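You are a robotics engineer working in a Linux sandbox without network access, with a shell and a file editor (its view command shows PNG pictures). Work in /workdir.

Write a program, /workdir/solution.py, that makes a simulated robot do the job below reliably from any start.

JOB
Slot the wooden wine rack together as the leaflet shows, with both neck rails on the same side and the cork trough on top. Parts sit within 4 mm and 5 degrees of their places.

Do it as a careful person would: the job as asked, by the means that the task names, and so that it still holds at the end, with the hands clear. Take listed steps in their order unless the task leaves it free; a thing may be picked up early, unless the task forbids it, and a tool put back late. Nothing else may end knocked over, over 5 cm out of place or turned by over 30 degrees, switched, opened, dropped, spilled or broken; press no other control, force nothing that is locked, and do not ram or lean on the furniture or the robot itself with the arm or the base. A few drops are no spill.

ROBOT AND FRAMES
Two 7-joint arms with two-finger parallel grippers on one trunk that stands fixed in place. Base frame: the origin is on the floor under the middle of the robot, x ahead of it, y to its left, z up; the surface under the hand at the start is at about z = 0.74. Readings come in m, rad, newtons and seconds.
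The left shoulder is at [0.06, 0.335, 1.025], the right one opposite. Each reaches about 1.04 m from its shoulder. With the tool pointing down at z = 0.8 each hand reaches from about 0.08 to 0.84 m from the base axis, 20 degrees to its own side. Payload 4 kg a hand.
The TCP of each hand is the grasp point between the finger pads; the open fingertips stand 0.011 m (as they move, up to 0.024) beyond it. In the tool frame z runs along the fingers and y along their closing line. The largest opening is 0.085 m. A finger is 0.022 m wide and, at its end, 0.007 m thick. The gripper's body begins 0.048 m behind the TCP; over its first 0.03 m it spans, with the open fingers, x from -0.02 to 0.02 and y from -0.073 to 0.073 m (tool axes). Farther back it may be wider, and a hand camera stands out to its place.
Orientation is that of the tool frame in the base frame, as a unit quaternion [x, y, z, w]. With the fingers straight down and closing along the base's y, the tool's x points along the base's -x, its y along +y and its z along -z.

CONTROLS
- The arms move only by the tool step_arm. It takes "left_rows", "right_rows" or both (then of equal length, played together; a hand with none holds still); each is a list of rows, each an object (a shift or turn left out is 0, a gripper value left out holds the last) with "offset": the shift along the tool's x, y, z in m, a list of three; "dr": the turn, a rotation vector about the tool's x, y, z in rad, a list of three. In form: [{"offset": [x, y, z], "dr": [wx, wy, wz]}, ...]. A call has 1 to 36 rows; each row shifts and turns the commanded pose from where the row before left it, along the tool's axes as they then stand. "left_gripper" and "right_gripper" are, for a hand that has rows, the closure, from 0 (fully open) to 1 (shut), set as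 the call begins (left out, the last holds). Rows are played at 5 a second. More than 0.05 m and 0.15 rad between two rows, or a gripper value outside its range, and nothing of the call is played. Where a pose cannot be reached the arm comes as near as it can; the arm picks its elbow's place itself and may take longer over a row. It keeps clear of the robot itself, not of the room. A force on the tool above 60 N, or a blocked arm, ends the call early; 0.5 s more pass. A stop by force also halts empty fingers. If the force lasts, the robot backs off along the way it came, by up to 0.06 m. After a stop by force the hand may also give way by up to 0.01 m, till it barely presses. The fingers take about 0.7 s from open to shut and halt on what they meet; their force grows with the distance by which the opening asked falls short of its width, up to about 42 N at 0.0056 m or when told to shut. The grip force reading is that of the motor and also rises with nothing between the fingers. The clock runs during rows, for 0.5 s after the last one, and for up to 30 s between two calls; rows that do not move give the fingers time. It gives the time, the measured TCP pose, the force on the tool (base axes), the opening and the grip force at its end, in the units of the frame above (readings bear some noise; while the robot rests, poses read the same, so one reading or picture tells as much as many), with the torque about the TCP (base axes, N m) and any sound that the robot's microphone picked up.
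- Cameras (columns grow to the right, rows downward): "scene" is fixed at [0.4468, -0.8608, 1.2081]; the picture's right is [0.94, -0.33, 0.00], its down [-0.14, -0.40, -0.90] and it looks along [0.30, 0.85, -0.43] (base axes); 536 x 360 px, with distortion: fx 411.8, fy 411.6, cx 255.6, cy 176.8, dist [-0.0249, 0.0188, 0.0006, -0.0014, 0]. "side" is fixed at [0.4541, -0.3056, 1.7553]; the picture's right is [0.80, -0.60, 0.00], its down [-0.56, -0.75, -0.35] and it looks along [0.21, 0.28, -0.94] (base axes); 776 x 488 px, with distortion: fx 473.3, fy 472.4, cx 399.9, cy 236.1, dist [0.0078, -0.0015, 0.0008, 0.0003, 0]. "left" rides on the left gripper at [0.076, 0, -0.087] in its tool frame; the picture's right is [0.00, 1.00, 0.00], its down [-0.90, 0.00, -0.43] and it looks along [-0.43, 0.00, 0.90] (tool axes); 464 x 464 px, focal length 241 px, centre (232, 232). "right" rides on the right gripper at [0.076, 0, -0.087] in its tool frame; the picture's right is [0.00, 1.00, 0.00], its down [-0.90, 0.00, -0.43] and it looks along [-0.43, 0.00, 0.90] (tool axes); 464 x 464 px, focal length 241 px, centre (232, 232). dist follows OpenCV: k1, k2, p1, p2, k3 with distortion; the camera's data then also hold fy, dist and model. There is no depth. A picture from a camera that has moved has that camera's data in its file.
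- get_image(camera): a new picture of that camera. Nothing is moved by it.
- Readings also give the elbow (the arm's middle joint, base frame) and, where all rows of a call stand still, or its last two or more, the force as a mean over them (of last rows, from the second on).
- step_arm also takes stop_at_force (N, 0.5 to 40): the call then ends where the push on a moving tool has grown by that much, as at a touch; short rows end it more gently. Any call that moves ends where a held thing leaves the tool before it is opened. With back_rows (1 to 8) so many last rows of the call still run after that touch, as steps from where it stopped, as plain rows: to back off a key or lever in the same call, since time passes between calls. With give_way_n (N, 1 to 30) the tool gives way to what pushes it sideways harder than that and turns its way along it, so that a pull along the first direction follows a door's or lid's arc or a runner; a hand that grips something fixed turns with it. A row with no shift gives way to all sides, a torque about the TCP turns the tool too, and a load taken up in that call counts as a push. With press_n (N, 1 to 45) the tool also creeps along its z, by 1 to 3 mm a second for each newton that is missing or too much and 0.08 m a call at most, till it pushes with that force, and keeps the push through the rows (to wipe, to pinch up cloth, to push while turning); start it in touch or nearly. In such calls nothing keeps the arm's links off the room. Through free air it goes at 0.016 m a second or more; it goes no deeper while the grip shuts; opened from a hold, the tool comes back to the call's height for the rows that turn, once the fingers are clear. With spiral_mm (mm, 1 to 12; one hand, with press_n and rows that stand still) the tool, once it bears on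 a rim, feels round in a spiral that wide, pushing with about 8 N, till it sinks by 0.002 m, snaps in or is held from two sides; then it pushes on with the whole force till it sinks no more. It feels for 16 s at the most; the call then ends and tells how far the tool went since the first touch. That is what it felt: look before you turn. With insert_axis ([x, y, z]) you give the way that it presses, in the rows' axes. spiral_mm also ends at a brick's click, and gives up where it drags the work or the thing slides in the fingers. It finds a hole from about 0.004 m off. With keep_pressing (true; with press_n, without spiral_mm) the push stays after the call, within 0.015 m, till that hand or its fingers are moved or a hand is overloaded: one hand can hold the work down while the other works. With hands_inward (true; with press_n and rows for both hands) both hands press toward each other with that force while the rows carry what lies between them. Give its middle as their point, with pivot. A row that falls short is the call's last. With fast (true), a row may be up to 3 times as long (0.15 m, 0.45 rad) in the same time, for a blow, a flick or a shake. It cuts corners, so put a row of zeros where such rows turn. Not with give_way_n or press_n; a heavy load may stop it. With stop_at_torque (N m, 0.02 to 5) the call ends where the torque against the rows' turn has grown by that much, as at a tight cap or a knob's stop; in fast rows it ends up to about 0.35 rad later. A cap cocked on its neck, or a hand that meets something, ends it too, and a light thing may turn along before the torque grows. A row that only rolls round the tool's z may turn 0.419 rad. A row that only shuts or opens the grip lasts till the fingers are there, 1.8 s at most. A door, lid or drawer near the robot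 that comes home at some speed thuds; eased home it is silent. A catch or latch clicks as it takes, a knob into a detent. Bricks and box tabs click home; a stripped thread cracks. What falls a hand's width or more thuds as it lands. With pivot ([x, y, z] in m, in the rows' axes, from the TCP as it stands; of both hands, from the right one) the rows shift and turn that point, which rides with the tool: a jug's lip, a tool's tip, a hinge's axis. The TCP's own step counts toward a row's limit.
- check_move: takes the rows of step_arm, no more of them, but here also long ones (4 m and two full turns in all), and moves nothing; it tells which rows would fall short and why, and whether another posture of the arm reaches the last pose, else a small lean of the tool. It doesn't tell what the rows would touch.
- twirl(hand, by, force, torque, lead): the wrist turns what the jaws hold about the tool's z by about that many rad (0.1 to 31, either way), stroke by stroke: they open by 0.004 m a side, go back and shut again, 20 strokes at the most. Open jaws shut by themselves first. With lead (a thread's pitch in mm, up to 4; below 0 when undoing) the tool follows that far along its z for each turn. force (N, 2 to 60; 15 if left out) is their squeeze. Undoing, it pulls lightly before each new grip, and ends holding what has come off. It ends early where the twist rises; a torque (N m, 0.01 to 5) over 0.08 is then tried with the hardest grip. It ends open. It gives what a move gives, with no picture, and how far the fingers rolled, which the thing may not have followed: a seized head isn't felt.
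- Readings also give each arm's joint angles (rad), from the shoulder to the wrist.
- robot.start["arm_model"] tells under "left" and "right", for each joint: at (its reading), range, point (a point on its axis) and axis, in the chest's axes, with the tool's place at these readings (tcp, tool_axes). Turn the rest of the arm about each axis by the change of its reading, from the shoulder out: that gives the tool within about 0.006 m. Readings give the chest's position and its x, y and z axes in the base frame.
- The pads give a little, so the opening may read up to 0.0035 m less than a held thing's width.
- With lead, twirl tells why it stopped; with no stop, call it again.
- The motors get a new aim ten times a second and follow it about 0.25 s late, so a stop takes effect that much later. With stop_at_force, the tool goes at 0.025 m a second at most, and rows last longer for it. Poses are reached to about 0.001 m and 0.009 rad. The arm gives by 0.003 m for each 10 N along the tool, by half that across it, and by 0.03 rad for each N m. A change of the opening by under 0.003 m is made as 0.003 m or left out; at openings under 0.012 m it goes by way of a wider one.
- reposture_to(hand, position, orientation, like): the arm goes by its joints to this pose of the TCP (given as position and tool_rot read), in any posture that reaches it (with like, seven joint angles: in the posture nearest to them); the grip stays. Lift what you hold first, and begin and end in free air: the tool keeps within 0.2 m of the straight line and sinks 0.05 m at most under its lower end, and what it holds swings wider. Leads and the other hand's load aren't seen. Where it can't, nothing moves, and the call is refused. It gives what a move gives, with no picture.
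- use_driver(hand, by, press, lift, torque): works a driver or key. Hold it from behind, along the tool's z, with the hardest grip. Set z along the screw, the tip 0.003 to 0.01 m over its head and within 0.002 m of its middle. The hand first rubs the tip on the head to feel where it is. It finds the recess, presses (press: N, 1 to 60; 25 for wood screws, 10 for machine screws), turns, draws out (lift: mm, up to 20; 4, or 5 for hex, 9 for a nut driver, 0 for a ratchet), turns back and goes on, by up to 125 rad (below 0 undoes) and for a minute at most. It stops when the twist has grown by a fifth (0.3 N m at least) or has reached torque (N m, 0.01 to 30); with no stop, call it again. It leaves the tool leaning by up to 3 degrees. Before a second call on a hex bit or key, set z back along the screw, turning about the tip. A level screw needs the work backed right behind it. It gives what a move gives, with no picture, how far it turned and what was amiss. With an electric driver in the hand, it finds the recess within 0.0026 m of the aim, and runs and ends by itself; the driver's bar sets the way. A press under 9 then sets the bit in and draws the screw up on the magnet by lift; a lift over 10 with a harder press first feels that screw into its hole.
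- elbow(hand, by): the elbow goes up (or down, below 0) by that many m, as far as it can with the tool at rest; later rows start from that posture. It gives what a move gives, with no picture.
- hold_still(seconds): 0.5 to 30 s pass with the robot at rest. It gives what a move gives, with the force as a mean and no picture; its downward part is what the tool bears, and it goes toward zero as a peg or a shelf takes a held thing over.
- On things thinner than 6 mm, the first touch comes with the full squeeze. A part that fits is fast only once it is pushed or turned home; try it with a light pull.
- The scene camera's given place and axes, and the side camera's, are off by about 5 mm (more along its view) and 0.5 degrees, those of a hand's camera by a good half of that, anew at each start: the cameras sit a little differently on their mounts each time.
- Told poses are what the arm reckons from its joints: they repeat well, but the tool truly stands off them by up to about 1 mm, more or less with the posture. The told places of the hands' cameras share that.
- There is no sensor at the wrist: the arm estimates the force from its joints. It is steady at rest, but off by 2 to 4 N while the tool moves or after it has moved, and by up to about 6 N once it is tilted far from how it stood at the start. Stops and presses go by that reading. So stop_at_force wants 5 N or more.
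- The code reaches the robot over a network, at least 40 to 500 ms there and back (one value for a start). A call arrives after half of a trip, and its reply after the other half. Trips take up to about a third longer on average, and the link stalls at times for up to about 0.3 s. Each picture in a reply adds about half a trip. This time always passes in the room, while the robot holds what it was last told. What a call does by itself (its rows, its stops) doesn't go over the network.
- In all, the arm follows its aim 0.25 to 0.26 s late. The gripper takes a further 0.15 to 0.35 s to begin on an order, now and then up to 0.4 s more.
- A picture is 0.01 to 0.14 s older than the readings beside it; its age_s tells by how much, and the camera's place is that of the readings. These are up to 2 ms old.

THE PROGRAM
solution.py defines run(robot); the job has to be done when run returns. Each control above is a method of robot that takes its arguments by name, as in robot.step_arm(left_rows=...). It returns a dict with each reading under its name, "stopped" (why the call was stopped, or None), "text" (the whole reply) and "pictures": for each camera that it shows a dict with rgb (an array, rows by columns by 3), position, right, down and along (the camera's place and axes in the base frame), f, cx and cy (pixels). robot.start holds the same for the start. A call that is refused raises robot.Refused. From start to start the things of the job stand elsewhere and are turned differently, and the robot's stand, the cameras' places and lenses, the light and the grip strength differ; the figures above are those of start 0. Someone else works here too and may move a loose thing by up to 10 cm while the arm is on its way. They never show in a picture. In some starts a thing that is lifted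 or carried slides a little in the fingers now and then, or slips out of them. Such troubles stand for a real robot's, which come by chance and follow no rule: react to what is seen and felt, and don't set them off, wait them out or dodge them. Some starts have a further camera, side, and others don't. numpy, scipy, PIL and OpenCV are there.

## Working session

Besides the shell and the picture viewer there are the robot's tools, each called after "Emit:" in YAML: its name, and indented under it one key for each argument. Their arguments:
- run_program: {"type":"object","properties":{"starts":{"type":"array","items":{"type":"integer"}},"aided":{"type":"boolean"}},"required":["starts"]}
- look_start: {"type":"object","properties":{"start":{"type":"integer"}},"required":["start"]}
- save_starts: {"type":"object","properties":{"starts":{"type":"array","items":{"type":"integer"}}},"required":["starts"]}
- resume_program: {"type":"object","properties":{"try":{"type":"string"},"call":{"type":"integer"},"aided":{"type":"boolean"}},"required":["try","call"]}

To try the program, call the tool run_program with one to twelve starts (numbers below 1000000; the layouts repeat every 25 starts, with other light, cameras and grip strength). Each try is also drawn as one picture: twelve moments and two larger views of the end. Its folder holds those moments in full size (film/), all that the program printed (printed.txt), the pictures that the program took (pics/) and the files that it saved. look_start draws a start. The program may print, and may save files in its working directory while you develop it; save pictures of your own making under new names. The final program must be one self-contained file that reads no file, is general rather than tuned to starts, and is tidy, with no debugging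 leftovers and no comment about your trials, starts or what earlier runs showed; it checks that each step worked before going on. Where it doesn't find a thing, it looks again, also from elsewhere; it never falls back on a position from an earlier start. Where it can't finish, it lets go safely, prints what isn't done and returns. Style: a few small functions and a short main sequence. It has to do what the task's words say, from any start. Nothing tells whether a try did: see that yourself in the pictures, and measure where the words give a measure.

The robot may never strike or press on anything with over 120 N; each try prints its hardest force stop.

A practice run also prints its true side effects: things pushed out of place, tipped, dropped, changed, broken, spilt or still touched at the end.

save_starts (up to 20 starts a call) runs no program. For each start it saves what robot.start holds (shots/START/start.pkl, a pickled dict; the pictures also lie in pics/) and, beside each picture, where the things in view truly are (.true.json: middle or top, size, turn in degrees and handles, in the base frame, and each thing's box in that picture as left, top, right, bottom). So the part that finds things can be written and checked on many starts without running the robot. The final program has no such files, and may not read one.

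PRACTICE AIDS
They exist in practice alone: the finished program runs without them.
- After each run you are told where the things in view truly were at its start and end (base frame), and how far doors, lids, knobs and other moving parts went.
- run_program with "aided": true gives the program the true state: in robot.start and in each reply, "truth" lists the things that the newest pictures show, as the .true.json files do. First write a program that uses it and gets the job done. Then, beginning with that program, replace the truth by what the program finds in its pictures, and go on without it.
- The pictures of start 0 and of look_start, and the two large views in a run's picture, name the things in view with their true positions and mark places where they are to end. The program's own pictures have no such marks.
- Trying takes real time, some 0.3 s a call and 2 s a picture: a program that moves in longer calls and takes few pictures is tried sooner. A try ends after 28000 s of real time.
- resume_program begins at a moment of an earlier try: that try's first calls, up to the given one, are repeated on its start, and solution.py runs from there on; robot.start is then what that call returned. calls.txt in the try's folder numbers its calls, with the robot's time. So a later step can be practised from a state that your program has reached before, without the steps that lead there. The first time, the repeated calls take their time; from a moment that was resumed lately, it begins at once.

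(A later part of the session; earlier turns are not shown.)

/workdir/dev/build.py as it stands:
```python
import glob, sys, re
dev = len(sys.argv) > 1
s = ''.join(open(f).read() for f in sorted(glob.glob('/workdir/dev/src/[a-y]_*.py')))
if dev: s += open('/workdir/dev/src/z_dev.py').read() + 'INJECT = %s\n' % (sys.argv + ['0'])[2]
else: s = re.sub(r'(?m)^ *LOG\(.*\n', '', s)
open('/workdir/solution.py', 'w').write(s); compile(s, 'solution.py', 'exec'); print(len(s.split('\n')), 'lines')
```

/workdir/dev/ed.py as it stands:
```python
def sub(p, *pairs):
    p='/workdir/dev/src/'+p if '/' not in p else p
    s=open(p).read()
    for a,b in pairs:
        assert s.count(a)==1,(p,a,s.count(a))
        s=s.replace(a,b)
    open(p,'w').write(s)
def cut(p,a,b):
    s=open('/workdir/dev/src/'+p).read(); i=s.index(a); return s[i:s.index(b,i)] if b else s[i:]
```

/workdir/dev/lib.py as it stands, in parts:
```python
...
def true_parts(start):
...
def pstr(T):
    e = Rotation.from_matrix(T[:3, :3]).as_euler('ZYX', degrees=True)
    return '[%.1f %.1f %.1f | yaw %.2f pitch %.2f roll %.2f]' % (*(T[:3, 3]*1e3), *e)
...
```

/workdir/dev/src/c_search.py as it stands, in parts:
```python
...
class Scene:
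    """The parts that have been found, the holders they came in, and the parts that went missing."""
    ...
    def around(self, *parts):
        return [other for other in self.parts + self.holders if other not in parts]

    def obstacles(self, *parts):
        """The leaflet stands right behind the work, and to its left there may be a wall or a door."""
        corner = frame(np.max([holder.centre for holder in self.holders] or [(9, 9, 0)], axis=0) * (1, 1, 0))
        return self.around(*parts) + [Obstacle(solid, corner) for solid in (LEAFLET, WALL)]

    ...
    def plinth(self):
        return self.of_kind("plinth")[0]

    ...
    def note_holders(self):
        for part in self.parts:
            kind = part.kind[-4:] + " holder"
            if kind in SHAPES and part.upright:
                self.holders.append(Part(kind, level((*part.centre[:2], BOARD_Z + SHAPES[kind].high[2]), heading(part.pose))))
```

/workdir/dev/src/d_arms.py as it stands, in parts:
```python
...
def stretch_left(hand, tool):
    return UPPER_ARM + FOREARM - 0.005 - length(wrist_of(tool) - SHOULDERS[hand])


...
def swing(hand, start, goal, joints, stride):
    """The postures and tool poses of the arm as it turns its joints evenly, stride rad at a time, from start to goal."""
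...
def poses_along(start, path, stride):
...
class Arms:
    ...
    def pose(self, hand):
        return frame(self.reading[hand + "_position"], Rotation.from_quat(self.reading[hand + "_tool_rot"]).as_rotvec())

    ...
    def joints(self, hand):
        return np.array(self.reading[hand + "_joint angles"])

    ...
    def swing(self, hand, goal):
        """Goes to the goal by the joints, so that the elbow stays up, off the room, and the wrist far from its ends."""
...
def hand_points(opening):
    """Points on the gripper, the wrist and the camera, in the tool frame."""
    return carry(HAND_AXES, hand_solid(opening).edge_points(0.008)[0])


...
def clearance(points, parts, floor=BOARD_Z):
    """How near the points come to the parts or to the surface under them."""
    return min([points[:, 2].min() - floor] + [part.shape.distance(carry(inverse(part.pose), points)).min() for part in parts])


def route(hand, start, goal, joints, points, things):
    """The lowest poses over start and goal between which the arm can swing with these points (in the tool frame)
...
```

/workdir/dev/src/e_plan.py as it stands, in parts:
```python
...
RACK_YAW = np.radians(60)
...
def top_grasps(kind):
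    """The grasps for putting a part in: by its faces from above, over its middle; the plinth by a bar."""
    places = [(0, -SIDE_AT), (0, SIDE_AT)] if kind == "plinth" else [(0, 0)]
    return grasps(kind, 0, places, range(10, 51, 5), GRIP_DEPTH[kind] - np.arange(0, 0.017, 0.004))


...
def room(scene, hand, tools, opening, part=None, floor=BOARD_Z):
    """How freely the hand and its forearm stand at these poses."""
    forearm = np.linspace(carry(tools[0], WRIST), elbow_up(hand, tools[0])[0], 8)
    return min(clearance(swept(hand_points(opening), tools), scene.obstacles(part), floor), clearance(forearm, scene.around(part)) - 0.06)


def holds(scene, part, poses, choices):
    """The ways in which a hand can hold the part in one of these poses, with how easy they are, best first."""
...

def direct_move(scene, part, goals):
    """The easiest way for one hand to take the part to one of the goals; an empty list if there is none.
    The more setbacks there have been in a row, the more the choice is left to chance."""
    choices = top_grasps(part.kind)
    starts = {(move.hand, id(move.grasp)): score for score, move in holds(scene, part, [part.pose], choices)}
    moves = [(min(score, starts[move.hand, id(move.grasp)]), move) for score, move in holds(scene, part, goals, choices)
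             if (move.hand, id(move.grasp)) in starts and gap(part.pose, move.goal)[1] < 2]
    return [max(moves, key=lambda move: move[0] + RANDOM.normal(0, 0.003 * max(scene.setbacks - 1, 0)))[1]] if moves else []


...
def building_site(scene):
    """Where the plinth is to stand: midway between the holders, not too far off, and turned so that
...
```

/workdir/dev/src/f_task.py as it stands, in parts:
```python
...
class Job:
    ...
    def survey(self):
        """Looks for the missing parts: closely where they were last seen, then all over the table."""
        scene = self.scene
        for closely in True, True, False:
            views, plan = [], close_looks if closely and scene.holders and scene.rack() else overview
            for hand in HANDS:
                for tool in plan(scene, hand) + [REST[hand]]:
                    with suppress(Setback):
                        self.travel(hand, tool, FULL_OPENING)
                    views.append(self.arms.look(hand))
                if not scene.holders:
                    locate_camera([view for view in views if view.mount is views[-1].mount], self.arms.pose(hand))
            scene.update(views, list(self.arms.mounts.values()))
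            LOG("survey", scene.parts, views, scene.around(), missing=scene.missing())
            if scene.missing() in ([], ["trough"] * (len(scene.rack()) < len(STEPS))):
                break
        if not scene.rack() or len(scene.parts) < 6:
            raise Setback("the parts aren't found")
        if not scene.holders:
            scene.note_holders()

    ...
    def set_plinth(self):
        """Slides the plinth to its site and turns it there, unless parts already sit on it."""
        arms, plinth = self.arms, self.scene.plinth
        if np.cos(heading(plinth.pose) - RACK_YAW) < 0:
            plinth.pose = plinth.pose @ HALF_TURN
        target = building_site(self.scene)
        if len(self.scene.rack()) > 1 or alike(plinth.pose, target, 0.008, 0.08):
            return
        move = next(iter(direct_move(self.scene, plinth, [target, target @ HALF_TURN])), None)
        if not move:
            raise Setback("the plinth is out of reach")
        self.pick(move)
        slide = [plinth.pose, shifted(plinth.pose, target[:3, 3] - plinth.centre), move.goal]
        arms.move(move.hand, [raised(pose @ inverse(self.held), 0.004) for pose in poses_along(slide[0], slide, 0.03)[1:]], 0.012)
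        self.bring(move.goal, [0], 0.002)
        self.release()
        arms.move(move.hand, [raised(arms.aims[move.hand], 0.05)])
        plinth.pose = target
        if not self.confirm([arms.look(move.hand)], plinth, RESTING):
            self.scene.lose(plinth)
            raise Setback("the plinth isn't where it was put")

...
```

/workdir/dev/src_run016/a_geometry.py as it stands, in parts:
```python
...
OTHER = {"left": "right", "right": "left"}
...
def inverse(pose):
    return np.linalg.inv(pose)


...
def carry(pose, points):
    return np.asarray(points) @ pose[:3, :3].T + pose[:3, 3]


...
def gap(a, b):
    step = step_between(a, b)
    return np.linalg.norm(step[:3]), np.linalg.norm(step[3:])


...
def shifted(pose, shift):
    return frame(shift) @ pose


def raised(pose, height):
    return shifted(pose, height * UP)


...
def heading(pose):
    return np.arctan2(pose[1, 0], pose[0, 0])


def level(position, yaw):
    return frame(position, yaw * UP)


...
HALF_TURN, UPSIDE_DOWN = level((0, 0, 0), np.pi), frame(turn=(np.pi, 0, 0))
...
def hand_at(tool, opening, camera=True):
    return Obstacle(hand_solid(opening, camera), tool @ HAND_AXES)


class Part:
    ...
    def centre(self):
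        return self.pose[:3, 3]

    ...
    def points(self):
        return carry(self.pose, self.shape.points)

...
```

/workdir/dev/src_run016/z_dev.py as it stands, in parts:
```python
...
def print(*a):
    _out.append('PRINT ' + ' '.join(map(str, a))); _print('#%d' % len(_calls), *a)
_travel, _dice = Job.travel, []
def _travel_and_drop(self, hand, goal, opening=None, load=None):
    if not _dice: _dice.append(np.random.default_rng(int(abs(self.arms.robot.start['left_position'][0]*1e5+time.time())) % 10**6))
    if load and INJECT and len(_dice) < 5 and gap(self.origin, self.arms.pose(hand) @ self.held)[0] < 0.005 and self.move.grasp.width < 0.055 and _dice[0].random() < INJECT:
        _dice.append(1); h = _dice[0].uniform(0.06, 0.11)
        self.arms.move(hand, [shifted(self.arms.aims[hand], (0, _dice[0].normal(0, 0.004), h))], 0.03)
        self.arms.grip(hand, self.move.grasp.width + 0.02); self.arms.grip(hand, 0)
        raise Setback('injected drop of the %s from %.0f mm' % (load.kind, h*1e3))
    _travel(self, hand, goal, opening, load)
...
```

```bash
cd /workdir; cat > /tmp/pl.py <<'EOF'
exec(open('/workdir/dev/lib.py').read())
rng=np.random.default_rng(int(sys.argv[1])); bad=0; n=0
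for st in range(int(sys.argv[1]),25,2):
    for k in range(8):
        sc=Scene(); sc.parts=true_parts(st); sc.note_holders(); p=sc.plinth; p0=p.pose
        while True:
            a=rng.uniform(0,2*np.pi); p.pose=shifted(p0,np.r_[np.cos(a),np.sin(a),0]*rng.uniform(0.05,0.1))@level((0,0,0),rng.normal(0,0.1))
            if clearance(p.points,sc.around(p),0)>0.003 and min(clearance(o.points,[p],0) for o in sc.around(p))>0.003: break
        if np.cos(heading(p.pose)-RACK_YAW)<0: p.pose=p.pose@HALF_TURN
        t=building_site(sc); m=direct_move(sc,p,[t,t@HALF_TURN]); n+=1
        if not m: bad+=1; print(st,'no plan',pstr(p.pose)[:34],'holder x %.3f'%sc.holders[0].centre[0],flush=True); continue
        slide=[p.pose,shifted(p.pose,t[:3,3]-p.centre),m[0].goal]; P=poses_along(slide[0],slide,0.01)
        c=min(clearance(carry(q,p.shape.points),sc.around(p),0) for q in P); e=min(stretch_left(m[0].hand,q@m[0].grasp.pose) for q in P)
        r=min(room(sc,m[0].hand,[q@m[0].grasp.pose],0.012,p) for q in P)
        if c<0.001 or e<0 or r<0: print(st,'slide',pstr(p.pose)[:34],'c %.3f e %.3f r %.3f'%(c,e,r),flush=True)
print(bad,n)
EOF
(timeout 500 python3 /tmp/pl.py 0 > /tmp/k1.txt 2>&1 &); timeout 500 python3 /tmp/pl.py 1; sleep 15; cat /tmp/k1.txt;  V=1 python3 dev/kin.py 21 | grep -B3 -A2 "nearest': np.float64(-"
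```

```text
1 slide [837.8 39.5 766.0 | yaw 6.24 pitch c 0.010 e 0.047 r -0.004
3 slide [639.7 7.1 766.0 | yaw 3.45 pitch  c 0.011 e 0.056 r -0.001
3 slide [794.3 5.0 766.0 | yaw -1.67 pitch c 0.011 e 0.075 r -0.003
3 slide [663.4 16.5 766.0 | yaw 4.68 pitch c 0.005 e 0.056 r -0.001
3 slide [645.2 -8.2 766.0 | yaw -3.73 pitc c 0.011 e 0.056 r -0.001
5 slide [833.7 -72.5 766.0 | yaw -4.39 pit c 0.011 e 0.112 r -0.006
5 slide [689.4 -44.7 766.0 | yaw 1.82 pitc c 0.011 e 0.062 r -0.001
7 slide [742.8 -106.0 766.0 | yaw -3.02 pi c 0.011 e 0.077 r -0.001
9 no plan [820.8 -55.8 766.0 | yaw 2.86 pitc holder x 0.675
9 no plan [841.5 -58.7 766.0 | yaw 4.55 pitc holder x 0.675
9 no plan [839.5 -52.9 766.0 | yaw -1.58 pit holder x 0.675
9 no plan [823.0 -113.4 766.0 | yaw -4.21 pi holder x 0.675
9 no plan [831.2 -89.2 766.0 | yaw -4.02 pit holder x 0.675
15 slide [802.7 -13.5 766.0 | yaw -2.60 pit c 0.011 e 0.080 r -0.003
15 slide [831.2 -8.5 766.0 | yaw -14.85 pit c 0.006 e 0.078 r -0.005
21 slide [715.8 -61.9 766.0 | yaw -0.05 pit c 0.009 e 0.046 r -0.001
21 slide [815.6 -90.1 766.0 | yaw -0.94 pit c 0.009 e 0.063 r -0.002
21 slide [823.8 -59.3 766.0 | yaw 0.11 pitc c 0.009 e 0.063 r -0.002
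23 slide [794.1 74.1 766.0 | yaw 9.77 pitch c 0.011 e 0.094 r -0.006
23 slide [765.5 74.8 766.0 | yaw 4.77 pitch c 0.011 e 0.060 r -0.003
5 96
0 slide [797.2 15.2 766.0 | yaw 0.05 pitch c 0.009 e 0.072 r -0.003
0 slide [688.4 18.3 766.0 | yaw 0.46 pitch c 0.006 e 0.052 r -0.002
2 slide [658.5 42.8 766.0 | yaw 6.97 pitch c 0.011 e 0.047 r -0.001
2 slide [772.2 59.1 766.0 | yaw 0.92 pitch c 0.006 e 0.067 r -0.003
2 slide [617.0 44.8 766.0 | yaw 7.44 pitch c 0.009 e 0.047 r -0.001
2 slide [800.8 17.6 766.0 | yaw -5.48 pitc c 0.011 e 0.087 r -0.005
4 slide [845.5 -96.2 766.0 | yaw -1.84 pit c 0.009 e 0.081 r -0.006
4 slide [819.4 -77.7 766.0 | yaw 3.67 pitc c 0.009 e 0.065 r -0.005
4 slide [803.7 -59.6 766.0 | yaw -1.52 pit c 0.009 e 0.065 r -0.005
6 slide [680.8 14.6 766.0 | yaw -26.14 pit c 0.010 e 0.053 r -0.003
6 slide [834.1 18.1 766.0 | yaw -15.29 pit c 0.010 e 0.063 r -0.005
8 slide [802.5 54.0 766.0 | yaw 0.56 pitch c 0.010 e 0.077 r -0.005
10 slide [767.8 -113.3 766.0 | yaw -6.13 pi c 0.007 e 0.075 r -0.001
12 slide [649.3 18.6 766.0 | yaw 0.32 pitch c 0.011 e 0.047 r -0.001
12 slide [679.7 39.5 766.0 | yaw 1.73 pitch c 0.004 e 0.047 r -0.001
14 slide [740.4 0.9 766.0 | yaw 7.45 pitch  c 0.011 e 0.052 r -0.003
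14 slide [732.1 9.3 766.0 | yaw 6.77 pitch  c 0.011 e 0.052 r -0.003
18 slide [772.6 -27.3 766.0 | yaw 4.51 pitc c 0.007 e 0.081 r -0.003
18 slide [736.1 -28.2 766.0 | yaw 1.90 pitc c 0.005 e 0.063 r -0.001
20 no plan [826.8 -71.3 766.0 | yaw -13.82 pi holder x 0.654
20 slide [776.5 -19.8 766.0 | yaw 6.39 pitc c 0.010 e 0.091 r -0.003
22 slide [790.0 -35.7 766.0 | yaw -3.89 pit c 0.006 e 0.064 r -0.003
22 slide [825.0 -71.3 766.0 | yaw -9.83 pit c 0.010 e 0.064 r -0.003
22 slide [696.3 -28.1 766.0 | yaw -1.95 pit c 0.005 e 0.046 r -0.002
22 slide [794.0 -41.4 766.0 | yaw -6.75 pit c 0.007 e 0.064 r -0.003
```

```bash
cd /workdir; sed -i 's|places = \[(0, -SIDE_AT), (0, SIDE_AT)\] if kind == "plinth" else \[(0, 0)\]|places = itertools.product((0, -0.05, 0.05), (-SIDE_AT, SIDE_AT)) if kind == "plinth" else [(0, 0)]|' dev/src/e_plan.py; cat > /tmp/pl2.py <<'EOF'
exec(open('/workdir/dev/lib.py').read())
def test(st,pose):
    sc=Scene(); sc.parts=true_parts(st); sc.note_holders(); p=sc.plinth
    if pose is not None: p.pose=pose
    if np.cos(heading(p.pose)-RACK_YAW)<0: p.pose=p.pose@HALF_TURN
    t=building_site(sc); m=direct_move(sc,p,[t,t@HALF_TURN])
    if not m: print(st,'none'); return
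    m=m[0]; slide=[p.pose,shifted(p.pose,t[:3,3]-p.centre),m.goal]; P=poses_along(slide[0],slide,0.01)
    R=[room(sc,m.hand,[raised(q@m.grasp.pose,0.004*(0<i<len(P)-1))],0.012,p) for i,q in enumerate(P)]; i=np.argmin(R); pts=carry(P[i]@m.grasp.pose,hand_points(0.012))
    o=min(sc.obstacles(p),key=lambda o:clearance(pts,[o],0))
    print(st,m.hand,np.round(m.grasp.pose[:3,3],3),tl(p.pose@m.grasp.pose),'r %.3f'%R[i],i,len(P),getattr(o,'kind','room'),'%.3f'%clearance(pts,[o],0))
def tl(T): return '%4.0f/%2.0f'%(np.degrees(heading(T)),np.degrees(np.arccos(-T[2,2])))
for st,x,y,a in (2,658.5,42.8,7),(0,688.4,18.3,.5),(23,794,74,10),(4,845.5,-96,-2),(9,841.5,-58.7,4.5),(9,823,-113,-4),(20,826.8,-71,-14): test(st,level((x/1e3,y/1e3,.766),np.radians(a)))
for st in range(25): test(st,None)
EOF
python3 /tmp/pl2.py
```

```text
2 right [ 0.002 -0.1    0.021]    7/20 r -0.001 6 34 side -0.001
0 right [ 0.002 -0.1    0.021]    0/20 r -0.002 11 39 side -0.002
23 right [-0.005 -0.1    0.02 ]   10/35 r -0.006 16 42 side -0.006
4 right [-0.003 -0.1    0.021]   -2/30 r -0.006 27 50 side -0.006
9 left [-0.05   0.1    0.033]    4/25 r 0.005 0 50 neck rail 0.005
9 left [-0.05   0.1    0.021]   -4/25 r 0.010 0 52 room 0.010
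20 left [-0.053  0.1    0.021]  -14/30 r 0.003 1 58 room 0.003
0 left [0.002 0.1   0.021]   -2/20 r 0.011 0 39 neck rail 0.024
1 left [-0.     0.1    0.021]    1/25 r 0.011 0 40 neck rail 0.022
2 left [0.002 0.1   0.021]   -3/20 r 0.011 0 39 neck rail 0.025
3 left [0.002 0.1   0.021]    2/20 r 0.011 0 37 neck rail 0.024
4 right [-0.046  0.1    0.021]   -3/15 r 0.011 0 41 neck rail 0.025
5 left [-0.     0.1    0.021]   -1/25 r 0.011 0 41 neck rail 0.015
6 left [-0.    -0.1    0.021]  -15/25 r 0.011 8 64 side 0.011
7 right [0.004 0.1   0.021]    0/15 r 0.011 0 38 neck rail 0.025
8 left [0.002 0.1   0.021]    1/20 r 0.011 0 37 neck rail 0.025
9 right [ 0.002 -0.1    0.021]    1/20 r -0.001 16 42 side -0.001
10 right [0.004 0.1   0.021]    0/15 r 0.011 0 38 neck rail 0.025
11 left [-0.     0.1    0.021]   -2/25 r 0.011 0 39 neck rail 0.023
12 left [0.002 0.1   0.021]    0/20 r 0.011 0 39 neck rail 0.024
13 left [0.003 0.1   0.021]  -84/30 r 0.011 0 31 neck rail 0.059
14 left [-0.003  0.1    0.021]   13/30 r 0.011 0 36 neck rail 0.039
15 left [-0.003 -0.1    0.021]   -8/30 r 0.005 9 69 side 0.005
16 left [-0.    -0.1    0.021]  -10/25 r 0.005 6 65 side 0.005
17 left [0.003 0.1   0.021]  -81/30 r 0.011 0 33 neck rail 0.086
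18 left [-0.     0.1    0.021]    0/25 r 0.011 0 38 neck rail 0.022
19 left [0.003 0.1   0.021]  -95/30 r 0.011 0 23 neck rail 0.090
20 left [-0.     0.1    0.021]   -4/25 r 0.011 0 45 neck rail 0.043
21 right [0.002 0.1   0.021]    2/20 r 0.011 0 40 neck rail 0.024
22 left [-0.     0.1    0.021]   -1/25 r 0.011 0 41 neck rail 0.023
23 left [-0.     0.1    0.021]   18/25 r 0.011 0 31 neck rail 0.037
24 left [-0.     0.1    0.021]   -3/25 r 0.011 0 41 neck rail 0.022
```

```bash
cd /workdir; cat > /tmp/e.py <<'EOF'
exec(open('/workdir/dev/ed.py').read())
sub('e_plan.py',(cut('e_plan.py','def direct_move(','    return [max(moves'),'''def direct_move(scene, part, goals, via=()):
    """The easiest way for one hand to take the part to one of the goals; an empty list if there is none.
    The more setbacks there have been in a row, the more the choice is left to chance."""
    choices = top_grasps(part.kind)
    stages = [{(move.hand, id(move.grasp)): score for score, move in holds(scene, part, [pose], choices)} for pose in (part.pose, *via)]
    moves = [(min(score, *(stage.get((move.hand, id(move.grasp)), -1) for stage in stages)), move)
             for score, move in holds(scene, part, goals, choices)
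             if (move.hand, id(move.grasp)) in stages[0] and gap(part.pose, move.goal)[1] < 2]
'''))
sub('f_task.py',('''        move = next(iter(direct_move(self.scene, plinth, [target, target @ HALF_TURN])), None)
''','''        unturned = shifted(plinth.pose, target[:3, 3] - plinth.centre)
        move = next(iter(direct_move(self.scene, plinth, [target, target @ HALF_TURN], [unturned])), None)
'''),
('''        slide = [plinth.pose, shifted(plinth.pose, target[:3, 3] - plinth.centre), move.goal]
        arms.move(move.hand, [raised(pose @ inverse(self.held), 0.004) for pose in poses_along(slide[0], slide, 0.03)[1:]], 0.012)
''','''        slide = poses_along(plinth.pose, [plinth.pose, unturned, move.goal], 0.03)[1:]
        arms.move(move.hand, [raised(pose @ inverse(self.held), 0.004) for pose in slide], 0.012)
'''))
EOF
python3 /tmp/e.py; sed -i 's/\[t,t@HALF_TURN\])/[t,t@HALF_TURN],[shifted(p.pose,t[:3,3]-p.centre)])/' /tmp/pl2.py /tmp/pl.py; (timeout 560 python3 /tmp/pl.py 0 > /tmp/k1.txt 2>&1 &); python3 /tmp/pl2.py | awk '{print $1,$2,$(NF-5),$(NF-4),$(NF-1)}' | paste - - - -; timeout 400 python3 /tmp/pl.py 1; cat /tmp/k1.txt
```

```text
2 right 0.011 0 rail	0 right r 0.003 side	23 left 0.006 0 rail	4 right 0.011 0 rail
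9 left 0.005 0 rail	9 left r 0.010 room	20 left r 0.003 room	0 left 0.011 0 rail
1 left 0.011 0 rail	2 left 0.011 0 rail	3 left 0.011 0 rail	4 right 0.011 0 rail
5 left 0.011 0 rail	6 left r 0.011 side	7 right 0.011 0 rail	8 left 0.011 0 rail
9 left 0.008 0 rail	10 right 0.011 0 rail	11 left 0.011 0 rail	12 left 0.011 0 rail
13 left 0.011 0 rail	14 left 0.011 0 rail	15 left r 0.005 side	16 left r 0.005 side
17 left 0.011 0 rail	18 left 0.011 0 rail	19 left 0.011 0 rail	20 left r 0.011 room
21 right 0.011 0 rail	22 left 0.011 0 rail	23 left 0.011 0 rail	24 left 0.011 0 rail
3 slide [794.3 5.0 766.0 | yaw -1.67 pitch c 0.011 e 0.070 r -0.006
5 slide [833.7 -72.5 766.0 | yaw -4.39 pit c 0.011 e 0.064 r -0.006
Still running in the background as job /tmp/bash_jobs.1000/571289ba62a7 (pid 8459).
```

```bash
cd /workdir; sleep 60; cat /tmp/bash_jobs.1000/571289ba62a7/stdout | tail -22 | grep -v "rail\s"; grep -h -B2 "left the tool" runs/0{09,10,11,12,13,14,15,16,17}_*/log.txt | grep -v "^#\|PRINT" | cut -c1-105
```

```text
3 slide [794.3 5.0 766.0 | yaw -1.67 pitch c 0.011 e 0.070 r -0.006
5 slide [833.7 -72.5 766.0 | yaw -4.39 pit c 0.011 e 0.064 r -0.006
  94 t153 step r n8 [723.1 -287.8 847.0|0.5 -30.0 179.6] F[1.2, 0.5, 2.0] o27.5 g0 e[0.35, -0.32, 1.33] 
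  95 t154 step r n1 [723.1 -287.5 846.9|0.2 -30.0 179.8] F[0.5, 1.1, 1.7] o12.0 g23 e[0.35, -0.32, 1.33] 
  96 t156 step r n22 [723.6 -287.8 951.3|0.4 -29.9 179.5] F[0.9, 1.6, 1.0] o0.0 g18 e[0.3, -0.33, 1.37] s
--
  139 t219 step l n8 [721.5 347.2 792.2|1.0 -35.1 179.9] F[-0.4, 1.6, -0.5] o24.6 g0 e[0.37, 0.33, 1.31] 
  140 t221 step l n1 [721.6 347.6 792.6|1.0 -35.1 179.9] F[0.0, 1.6, -0.2] o12.1 g21 e[0.37, 0.33, 1.31] 
  141 t222 step l n26 [721.2 347.5 913.0|1.0 -35.0 179.9] F[-1.5, 1.3, 0.3] o0.0 g15 e[0.3, 0.43, 1.35] s
--
  78 t162 step r n9 [667.5 -205.0 851.4|-3.2 -34.9 -179.7] F[0.2, 2.5, 0.6] o24.3 g0 e[0.33, -0.31, 1.35]
  79 t163 step r n1 [667.8 -205.4 851.9|-3.1 -34.9 -180.0] F[0.7, 1.8, 0.3] o12.0 g38 e[0.33, -0.31, 1.35
  80 t165 step r n17 [669.7 -202.9 941.9|-1.7 -34.9 -179.8] F[0.3, 0.2, 1.6] o0.0 g30 e[0.29, -0.35, 1.38
--
  139 t203 step l n8 [690.4 280.4 792.0|-0.7 -34.9 179.9] F[-1.0, 0.7, -0.6] o24.4 g0 e[0.36, 0.32, 1.32]
  140 t205 step l n1 [690.4 280.3 792.1|-0.7 -34.9 179.9] F[-1.0, 0.6, -0.5] o11.9 g26 e[0.36, 0.32, 1.32
  141 t206 step l n26 [690.6 279.5 898.3|-0.7 -34.9 179.9] F[0.2, 0.1, 0.2] o0.0 g20 e[0.29, 0.25, 1.37] 
--
  35 t66 step l n8 [676.2 78.0 791.4|0.0 -34.9 -179.6] F[1.6, -0.6, 3.1] o23.8 g0 e[0.31, 0.12, 1.29] 
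  36 t67 step l n1 [676.0 78.0 791.1|-0.1 -34.9 -179.7] F[1.1, -0.9, 2.8] o11.9 g43 e[0.31, 0.12, 1.29] 
  37 t69 step l n9 [695.2 22.9 847.6|-16.6 -34.8 -179.2] F[0.9, 1.3, 2.7] o0.0 g35 e[0.33, 0.19, 1.32] st
--
  75 t157 step l n9 [678.3 150.1 794.7|0.0 -24.8 -180.0] F[-1.1, -0.7, 1.1] o24.2 g0 e[0.35, 0.21, 1.31] 
  76 t159 step l n1 [678.3 150.1 794.7|0.0 -25.0 180.0] F[-1.6, -0.5, 1.5] o12.1 g39 e[0.35, 0.21, 1.31] 
  77 t160 step l n20 [677.5 146.6 898.3|0.0 -25.0 180.0] F[-0.7, -0.8, -0.2] o0.0 g30 e[0.3, 0.24, 1.36] 
--
  144 t285 step r n10 [678.5 -316.3 847.9|0.1 -20.5 180.0] F[0.7, -1.2, 2.5] o24.2 g0 e[0.34, -0.2, 1.31]
  145 t286 step r n1 [679.1 -315.5 848.1|0.1 -20.5 180.0] F[0.8, -0.8, 1.4] o12.1 g39 e[0.34, -0.2, 1.31]
  146 t288 step r n11 [678.0 -315.9 941.5|0.1 -20.5 180.0] F[0.9, -1.5, 0.9] o0.0 g30 e[0.3, -0.2, 1.35] 
--
  233 t441 step l n9 [679.1 89.6 792.9|-0.1 -25.0 -179.4] F[-1.1, -1.0, 0.3] o23.8 g0 e[0.35, 0.18, 1.3] 
  234 t442 step l n1 [679.0 89.5 793.3|-0.2 -25.1 -179.3] F[-1.0, -1.2, 0.1] o12.1 g38 e[0.34, 0.18, 1.29
  235 t444 step l n14 [678.8 89.9 952.5|-0.1 -25.0 -179.4] F[-1.3, -1.5, 0.0] o0.0 g31 e[0.29, 0.22, 1.36
--
  116 t229 step r n1 [685.8 -363.8 844.0|0.3 -10.1 -179.8] F[1.2, 0.0, 1.3] o12.1 g39 e[0.38, -0.23, 1.28
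  117 t231 step l n6 [402.8 -60.6 953.4|-9.9 -44.1 179.9] F[1.1, -1.0, 0.5] o85.0 g0 e[0.01, 0.12, 1.39] 
  118 t233 step r n13 [686.3 -363.6 952.2|0.3 -10.1 -179.8] F[0.8, 0.3, 0.5] o0.0 g29 e[0.35, -0.24, 1.31
--
  385 t838 step l n1 [686.5 277.1 792.0|0.1 -19.7 -179.7] F[0.9, 2.0, 2.4] o12.1 g40 e[0.36, 0.25, 1.31] 
  386 t840 step r n6 [540.5 -314.7 1013.7|59.9 -44.1 -179.9] F[-0.2, -0.1, -1.2] o85.3 g0 e[0.19, -0.42, 
  387 t842 step l n26 [686.5 277.6 914.1|-0.1 -19.8 -179.6] F[0.6, 1.5, 0.0] o0.0 g31 e[0.31, 0.25, 1.36]
--
  727 t1524 step l n6 [646.9 175.6 1150.1|-56.8 -36.5 174.4] F[-0.1, 1.5, -1.1] o85.3 g0 e[0.26, 0.35, 1.
  728 t1526 step l n6 [679.0 112.7 1135.6|-90.0 -43.9 179.9] F[0.4, 0.6, -2.7] o85.3 g0 e[0.37, 0.35, 1.3
  729 t1528 step r n4 [689.2 -441.1 870.4|-0.4 -25.0 -179.9] F[1.0, -0.3, 0.4] o31.6 g2 e[0.34, -0.3, 1.3
--
  84 t185 repo r n0 [549.5 -249.3 920.0|59.9 -44.0 179.6] F[0.7, 1.4, -1.4] o85.1 g0 e[0.25, -0.39, 1.39]
  85 t187 step l n4 [741.0 306.0 881.9|-1.0 -19.9 179.7] F[-1.4, 0.7, 0.5] o0.0 g31 e[0.36, 0.33, 1.32] j
--
  204 t416 step r n1 [650.4 -77.7 1015.5|59.9 -43.9 -179.9] F[-0.8, 0.4, -1.1] o85.1 g0 e[0.27, -0.31, 1.
  205 t418 step l n7 [739.3 245.1 972.2|-1.2 -20.3 -179.9] F[-0.5, 0.9, 1.0] o0.0 g31 e[0.33, 0.3, 1.34] 
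```

```bash
cd /workdir; pgrep -af pl.py; cat /tmp/k1.txt; tail -5 /tmp/bash_jobs.1000/571289ba62a7/stdout
```

```text
0 slide [797.2 15.2 766.0 | yaw 0.05 pitch c 0.009 e 0.046 r -0.002
2 slide [772.2 59.1 766.0 | yaw 0.92 pitch c 0.006 e 0.046 r -0.001
4 slide [803.7 -59.6 766.0 | yaw -1.52 pit c 0.009 e 0.041 r -0.006
6 slide [680.8 14.6 766.0 | yaw -26.14 pit c 0.010 e 0.053 r -0.003
6 slide [834.1 18.1 766.0 | yaw -15.29 pit c 0.010 e 0.043 r -0.003
6 slide [808.1 14.5 766.0 | yaw -17.73 pit c 0.010 e 0.053 r -0.003
6 slide [804.6 -1.6 766.0 | yaw -18.22 pit c 0.010 e 0.053 r -0.003
8 slide [802.5 54.0 766.0 | yaw 0.56 pitch c 0.010 e 0.046 r -0.006
10 slide [622.1 -106.6 766.0 | yaw -5.59 pi c 0.011 e 0.070 r -0.006
6 slide [834.1 18.1 766.0 | yaw -15.29 pit c 0.010 e 0.043 r -0.003
6 slide [808.1 14.5 766.0 | yaw -17.73 pit c 0.010 e 0.053 r -0.003
6 slide [804.6 -1.6 766.0 | yaw -18.22 pit c 0.010 e 0.053 r -0.003
8 slide [802.5 54.0 766.0 | yaw 0.56 pitch c 0.010 e 0.046 r -0.006
10 slide [622.1 -106.6 766.0 | yaw -5.59 pi c 0.011 e 0.070 r -0.006
```

```bash
cd /workdir; sed -i 's/^for st,x,y,a in .*: test/for st,x,y,a in (8,802.5,54,.5),(4,803.7,-59.6,-1.5),(10,622,-106.6,-5.6),(6,680.8,14.6,-26),(3,794.3,5,-1.7): test/; /^for st in range(25)/d' /tmp/pl2.py; timeout 200 python3 /tmp/pl2.py
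```

```text
8 right [-0.046 -0.1    0.021]    0/15 r -0.006 23 47 side -0.006
4 right [-0.043 -0.1    0.036]   -2/10 r -0.004 21 47 side -0.004
10 right [-0.043 -0.1    0.02 ]   -6/10 r -0.006 23 44 side -0.006
6 right [-0.    -0.1    0.021]  -26/25 r -0.003 24 50 side -0.003
3 right [-0.046 -0.1    0.021]   -2/15 r -0.006 25 48 side -0.006
```

```bash
cd /workdir; cat > /tmp/e.py <<'EOF'
exec(open('/workdir/dev/ed.py').read())
sub('f_task.py',('''        unturned = shifted(plinth.pose, target[:3, 3] - plinth.centre)
''','''        way = target[:3, 3] - plinth.centre
        unturned = shifted(plinth.pose, way - np.clip(way, -0.012, 0.012))
'''),('len(scene.parts) < 6','len(scene.parts) < 7'))
sub('z_dev.py',('''        self.arms.move(hand, [shifted(self.arms.aims[hand], (0, _dice[0].normal(0, 0.004), h))], 0.03)
''','''        if _dice[0].random() < 0.3:
            a = self.arms; things = self.scene.obstacles(load) + [hand_at(a.aims[OTHER[hand]], 0.085)]
            (up, over), _ = route(hand, a.aims[hand], goal, a.joints(hand), np.vstack([hand_points(0.012), carry(self.held, load.shape.points[::3])]), things)
            a.move(hand, [up], 0.03); tools = swing(hand, up, over, a.joints(hand), 0.05)[1]; h = -_dice[0].uniform(0.1, 0.8)
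            a.swing(hand, tools[int(-h*len(tools))])
        else: self.arms.move(hand, [shifted(self.arms.aims[hand], (0, _dice[0].normal(0, 0.004), h))], 0.03)
'''),('len(_dice) < 5','len(_dice) < 4'))
EOF
python3 /tmp/e.py; sed -i 's/shifted(p.pose,t\[:3,3\]-p.centre)/shifted(p.pose,t[:3,3]-p.centre-np.clip(t[:3,3]-p.centre,-.012,.012))/g' /tmp/pl2.py; timeout 200 python3 /tmp/pl2.py; python3 dev/build.py dev 0.3
```

```text
8 right [-0.    -0.1    0.021]    1/25 r 0.005 1 46 room 0.005
4 right [ 0.002 -0.1    0.021]   -2/20 r 0.007 19 45 side 0.007
10 left [-0.053 -0.1    0.021]   -6/30 r 0.011 0 68 side 0.068
6 right [-0.    -0.1    0.021]  -26/25 r 0.002 24 49 side 0.002
3 right [-0.046 -0.1    0.021]   -2/15 r -0.006 29 46 side -0.006
1419 lines
```

Emit:
run_program:
  starts: [147,130,135,141,137]

```text
start 147: the program ran to its end; ended at 899 s after 385 calls; force stops 0; side effects: none; picture: runs/019_start147/film.png
truly, at the start (base frame, m): rack plinth middle [0.757, -0.081, 0.766], turned -91.0 degrees; neck rail middle [0.729, 0.095, 0.779], turned -1.0 degrees; belly rail middle [0.73, 0.215, 0.779], turned -1.0 degrees; rack side middle [0.725, -0.25, 0.805], turned -1.0 degrees; rack side middle [0.725, -0.298, 0.805], turned -1.0 degrees; neck rail middle [0.729, 0.155, 0.779], turned -1.0 degrees; belly rail middle [0.731, 0.275, 0.779], turned -1.0 degrees; rack side middle [0.724, -0.346, 0.805], turned -1.0 degrees; rack side middle [0.724, -0.394, 0.805], turned -1.0 degrees; cork trough middle [0.698, -0.491, 0.759], turned 0.0 degrees; door lever middle [0.389, 0.522, 1.021], turned to -0.0 degrees (shut 0.0, open 40.0); blue work board middle [0.737, -0.08, 0.752], turned -91.0 degrees
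truly, at the end (base frame, m): rack plinth middle [0.696, -0.079, 0.766], turned -30.0 degrees; neck rail middle [0.738, -0.006, 0.789], turned -30.0 degrees; belly rail middle [0.653, -0.153, 0.789], turned -30.0 degrees; rack side middle [0.783, -0.129, 0.851], turned 60.0 degrees; rack side middle [0.609, -0.03, 0.851], turned 60.0 degrees; neck rail middle [0.739, -0.005, 0.913], turned -30.0 degrees; belly rail middle [0.654, -0.153, 0.913], turned -30.0 degrees; rack side middle [0.784, -0.129, 0.975], turned 60.0 degrees; rack side middle [0.61, -0.029, 0.975], turned 60.0 degrees; cork trough middle [0.697, -0.079, 1.035], turned -30.0 degrees; door lever middle [0.389, 0.522, 1.021], turned to -0.0 degrees (shut 0.0, open 40.0)
truly, parts that move: door lever turns from 0 (shut) to 40 (open) degrees: -0 at the start, -0 to -0 on the way, -0 at the end
#63 Setback: injected drop of the neck rail from 82 mm
#122 Setback: injected drop of the belly rail from 95 mm
#385 The rack is together.
#385 real 1235 cpu 172

start 130: the program ran to its end; ended at 1282 s after 461 calls; force stops 0; side effects: none; picture: runs/019_start130/film.png
truly, at the start (base frame, m): rack plinth middle [0.746, -0.066, 0.766], turned 89.0 degrees; neck rail middle [0.687, 0.1, 0.779], turned -1.0 degrees; belly rail middle [0.689, 0.22, 0.779], turned -1.0 degrees; rack side middle [0.682, -0.245, 0.805], turned -1.0 degrees; rack side middle [0.682, -0.293, 0.805], turned -1.0 degrees; neck rail middle [0.688, 0.16, 0.779], turned -1.0 degrees; belly rail middle [0.689, 0.28, 0.779], turned -1.0 degrees; rack side middle [0.681, -0.341, 0.805], turned -1.0 degrees; rack side middle [0.68, -0.389, 0.805], turned -1.0 degrees; cork trough middle [0.68,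 -0.446, 0.761], turned -1.0 degrees; blue work board middle [0.695, -0.075, 0.752], turned -91.0 degrees; door lever middle [0.339, 0.572, 1.021], turned to -0.0 degrees (shut 0.0, open 40.0)
truly, at the end (base frame, m): rack plinth middle [0.707, -0.075, 0.766], turned 160.0 degrees; neck rail middle [0.735, 0.005, 0.789], turned -20.0 degrees; belly rail middle [0.678, -0.155, 0.789], turned -20.0 degrees; rack side middle [0.778, -0.119, 0.787], turned -20.0 degrees; rack side middle [0.682, -0.293, 0.805], turned -1.0 degrees; neck rail middle [0.688, 0.16, 0.779], turned -1.0 degrees; belly rail middle [0.689, 0.28, 0.779], turned -1.0 degrees; rack side middle [0.681, -0.341, 0.805], turned -1.0 degrees; rack side middle [0.681, -0.389, 0.805], turned -1.0 degrees; cork trough middle [0.68, -0.446, 0.761], turned -1.0 degrees; door lever middle [0.339, 0.572, 1.021], turned to -0.0 degrees (shut 0.0, open 40.0)
truly, parts that move: door lever turns from 0 (shut) to 40 (open) degrees: -0 at the start, -0 to -0 on the way, -0 at the end
#119 Setback: injected drop of the side from -599 mm
#201 Setback: the fingers didn't get hold of the side
#281 Setback: a neck rail was in the way
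#322 Setback: the side isn't seen in the hand
#378 Setback: the side isn't seen in the hand
#444 Setback: no side is in sight and in reach
#451 Setback: no side is in sight and in reach
#453 Setback: no side is in sight and in reach
#455 Setback: no side is in sight and in reach
#457 Setback: no side is in sight and in reach
#459 Setback: no side is in sight and in reach
#461 Setback: no side is in sight and in reach
#461 Not in place: side, side, neck rail, belly rail, side, side, trough
#461 real 8170 cpu 6948

start 135: the program ran to its end; ended at 2207 s after 955 calls; force stops 0; side effects: none; picture: runs/019_start135/film.png
truly, at the start (base frame, m): rack plinth middle [0.71, -0.152, 0.766], turned -90.0 degrees; neck rail middle [0.682, 0.023, 0.779], turned 0.0 degrees; belly rail middle [0.682, 0.143, 0.779], turned 0.0 degrees; rack side middle [0.679, -0.322, 0.805], turned 0.0 degrees; rack side middle [0.679, -0.37, 0.805], turned 0.0 degrees; neck rail middle [0.682, 0.083, 0.779], turned 0.0 degrees; belly rail middle [0.683, 0.203, 0.779], turned 0.0 degrees; rack side middle [0.679, -0.418, 0.805], turned 0.0 degrees; rack side middle [0.678, -0.466, 0.805], turned 0.0 degrees; cork trough middle [0.678, -0.523, 0.761], turned 0.0 degrees; door lever middle [0.339, 0.522, 1.021], turned to -0.0 degrees (shut 0.0, open 40.0)
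truly, at the end (base frame, m): rack plinth middle [0.605, -0.112, 0.766], turned -2.0 degrees; neck rail middle [0.602, -0.026, 0.919], turned -2.0 degrees; belly rail middle [0.602, -0.197, 0.789], turned -2.0 degrees; rack side middle [0.706, -0.116, 0.851], turned 88.0 degrees; rack side middle [0.503, -0.108, 0.851], turned 88.0 degrees; neck rail middle [0.608, -0.027, 0.789], turned -2.0 degrees; belly rail middle [0.596, -0.196, 0.919], turned -2.0 degrees; rack side middle [0.696, -0.114, 0.987], turned 88.0 degrees; rack side middle [0.491, -0.103, 0.981], turned 84.0 degrees; cork trough middle [0.688, -0.334, 0.777], turned -16.0 degrees; door lever middle [0.339, 0.522, 1.021], turned to -0.0 degrees (shut 0.0, open 40.0)
truly, parts that move: door lever turns from 0 (shut) to 40 (open) degrees: -0 at the start, -0 to -0 on the way, -0 at the end
#66 Setback: injected drop of the neck rail from 101 mm
#201 Setback: the left hand didn't get there (stopped in row 4 (left hand): the held thing left the tool; the commanded pose is now the measured one)
#233 Setback: the left hand didn't get there (stopped in row 4 (left hand): the held thing left the tool; the commanded pose is now the measured one)
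#352 Setback: injected drop of the side from 106 mm
#491 Setback: the right hand didn't get there (stopped in row 5 (right hand): the held thing left the tool; the commanded pose is now the measured one)
#626 Setback: injected drop of the trough from -521 mm
#677 Setback: the left hand didn't get there (stopped in row 6 (left hand): the arm was blocked (hand on something outside); the commanded pose is now the measured one)
#700 Setback: the left hand didn't get there (out of reach)
#734 Setback: no side is in sight and in reach
#795 Setback: the parts aren't found
#876 Setback: the parts aren't found
#955 Setback: the parts aren't found
#955 Not in place: neck rail, belly rail, side, side, neck rail, belly rail, side, side, trough
#955 real 3912 cpu 1900

start 141: the program ran to its end; ended at 720 s after 366 calls; force stops 0; side effects: none; picture: runs/019_start141/film.png
truly, at the start (base frame, m): rack plinth middle [0.707, 0.013, 0.766], turned 80.0 degrees; neck rail middle [0.682, 0.167, 0.779], turned -3.0 degrees; belly rail middle [0.689, 0.287, 0.779], turned -3.0 degrees; rack side middle [0.664, -0.177, 0.805], turned -3.0 degrees; rack side middle [0.661, -0.225, 0.805], turned -3.0 degrees; neck rail middle [0.685, 0.227, 0.779], turned -3.0 degrees; belly rail middle [0.692, 0.347, 0.779], turned -3.0 degrees; rack side middle [0.659, -0.273, 0.805], turned -3.0 degrees; rack side middle [0.656, -0.321, 0.805], turned -3.0 degrees; cork trough middle [0.653, -0.378, 0.761], turned -3.0 degrees; blue work board middle [0.683, -0.008, 0.752], turned -93.0 degrees
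truly, at the end (base frame, m): rack plinth middle [0.671, -0.006, 0.766], turned -30.0 degrees; neck rail middle [0.713, 0.068, 0.789], turned -30.0 degrees; belly rail middle [0.628, -0.08, 0.789], turned -30.0 degrees; rack side middle [0.757, -0.056, 0.851], turned 60.0 degrees; rack side middle [0.584, 0.044, 0.851], turned 60.0 degrees; neck rail middle [0.713, 0.068, 0.913], turned -30.0 degrees; belly rail middle [0.628, -0.079, 0.913], turned -30.0 degrees; rack side middle [0.757, -0.056, 0.975], turned 60.0 degrees; rack side middle [0.584, 0.045, 0.975], turned 60.0 degrees; cork trough middle [0.67, -0.005, 1.035], turned -30.0 degrees; door lever middle [0.339, 0.622, 1.021], turned to -0.0 degrees (shut 0.0, open 40.0)
truly, parts that move: door lever turns from 0 (shut) to 40 (open) degrees: -0 at the start, -0 to -0 on the way, -0 at the end
#296 Setback: injected drop of the trough from 77 mm
#366 The rack is together.
#366 real 949 cpu 163

start 137: the program ran to its end; ended at 866 s after 401 calls; force stops 0; side effects: none; picture: runs/019_start137/film.png
truly, at the start (base frame, m): rack plinth middle [0.723, -0.011, 0.766], turned -90.0 degrees; neck rail middle [0.694, 0.164, 0.779], turned 0.0 degrees; belly rail middle [0.695, 0.284, 0.779], turned 0.0 degrees; rack side middle [0.692, -0.181, 0.805], turned 0.0 degrees; rack side middle [0.692, -0.229, 0.805], turned 0.0 degrees; neck rail middle [0.695, 0.224, 0.779], turned 0.0 degrees; belly rail middle [0.695, 0.344, 0.779], turned 0.0 degrees; rack side middle [0.691, -0.277, 0.805], turned 0.0 degrees; rack side middle [0.691, -0.325, 0.805], turned 0.0 degrees; cork trough middle [0.721, -0.417, 0.76], turned 171.0 degrees; door lever middle [0.339, 0.622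, 1.021], turned to -0.0 degrees (shut 0.0, open 40.0)
truly, at the end (base frame, m): rack plinth middle [0.679, -0.009, 0.766], turned -30.0 degrees; neck rail middle [0.722, 0.064, 0.913], turned -30.0 degrees; belly rail middle [0.636, -0.083, 0.789], turned -30.0 degrees; rack side middle [0.765, -0.06, 0.851], turned 60.0 degrees; rack side middle [0.592, 0.041, 0.851], turned 60.0 degrees; neck rail middle [0.722, 0.064, 0.789], turned -30.0 degrees; belly rail middle [0.636, -0.083, 0.913], turned -30.0 degrees; rack side middle [0.765, -0.06, 0.975], turned 60.0 degrees; rack side middle [0.593, 0.04, 0.975], turned 60.0 degrees; cork trough middle [0.679, -0.01, 1.035], turned 149.0 degrees; door lever middle [0.339, 0.622, 1.021], turned to -0.0 degrees (shut 0.0, open 40.0)
truly, parts that move: door lever turns from 0 (shut) to 40 (open) degrees: -0 at the start, -0 to -0 on the way, -0 at the end
#64 Setback: injected drop of the neck rail from -644 mm
#401 The rack is together.
#401 real 1190 cpu 164
```

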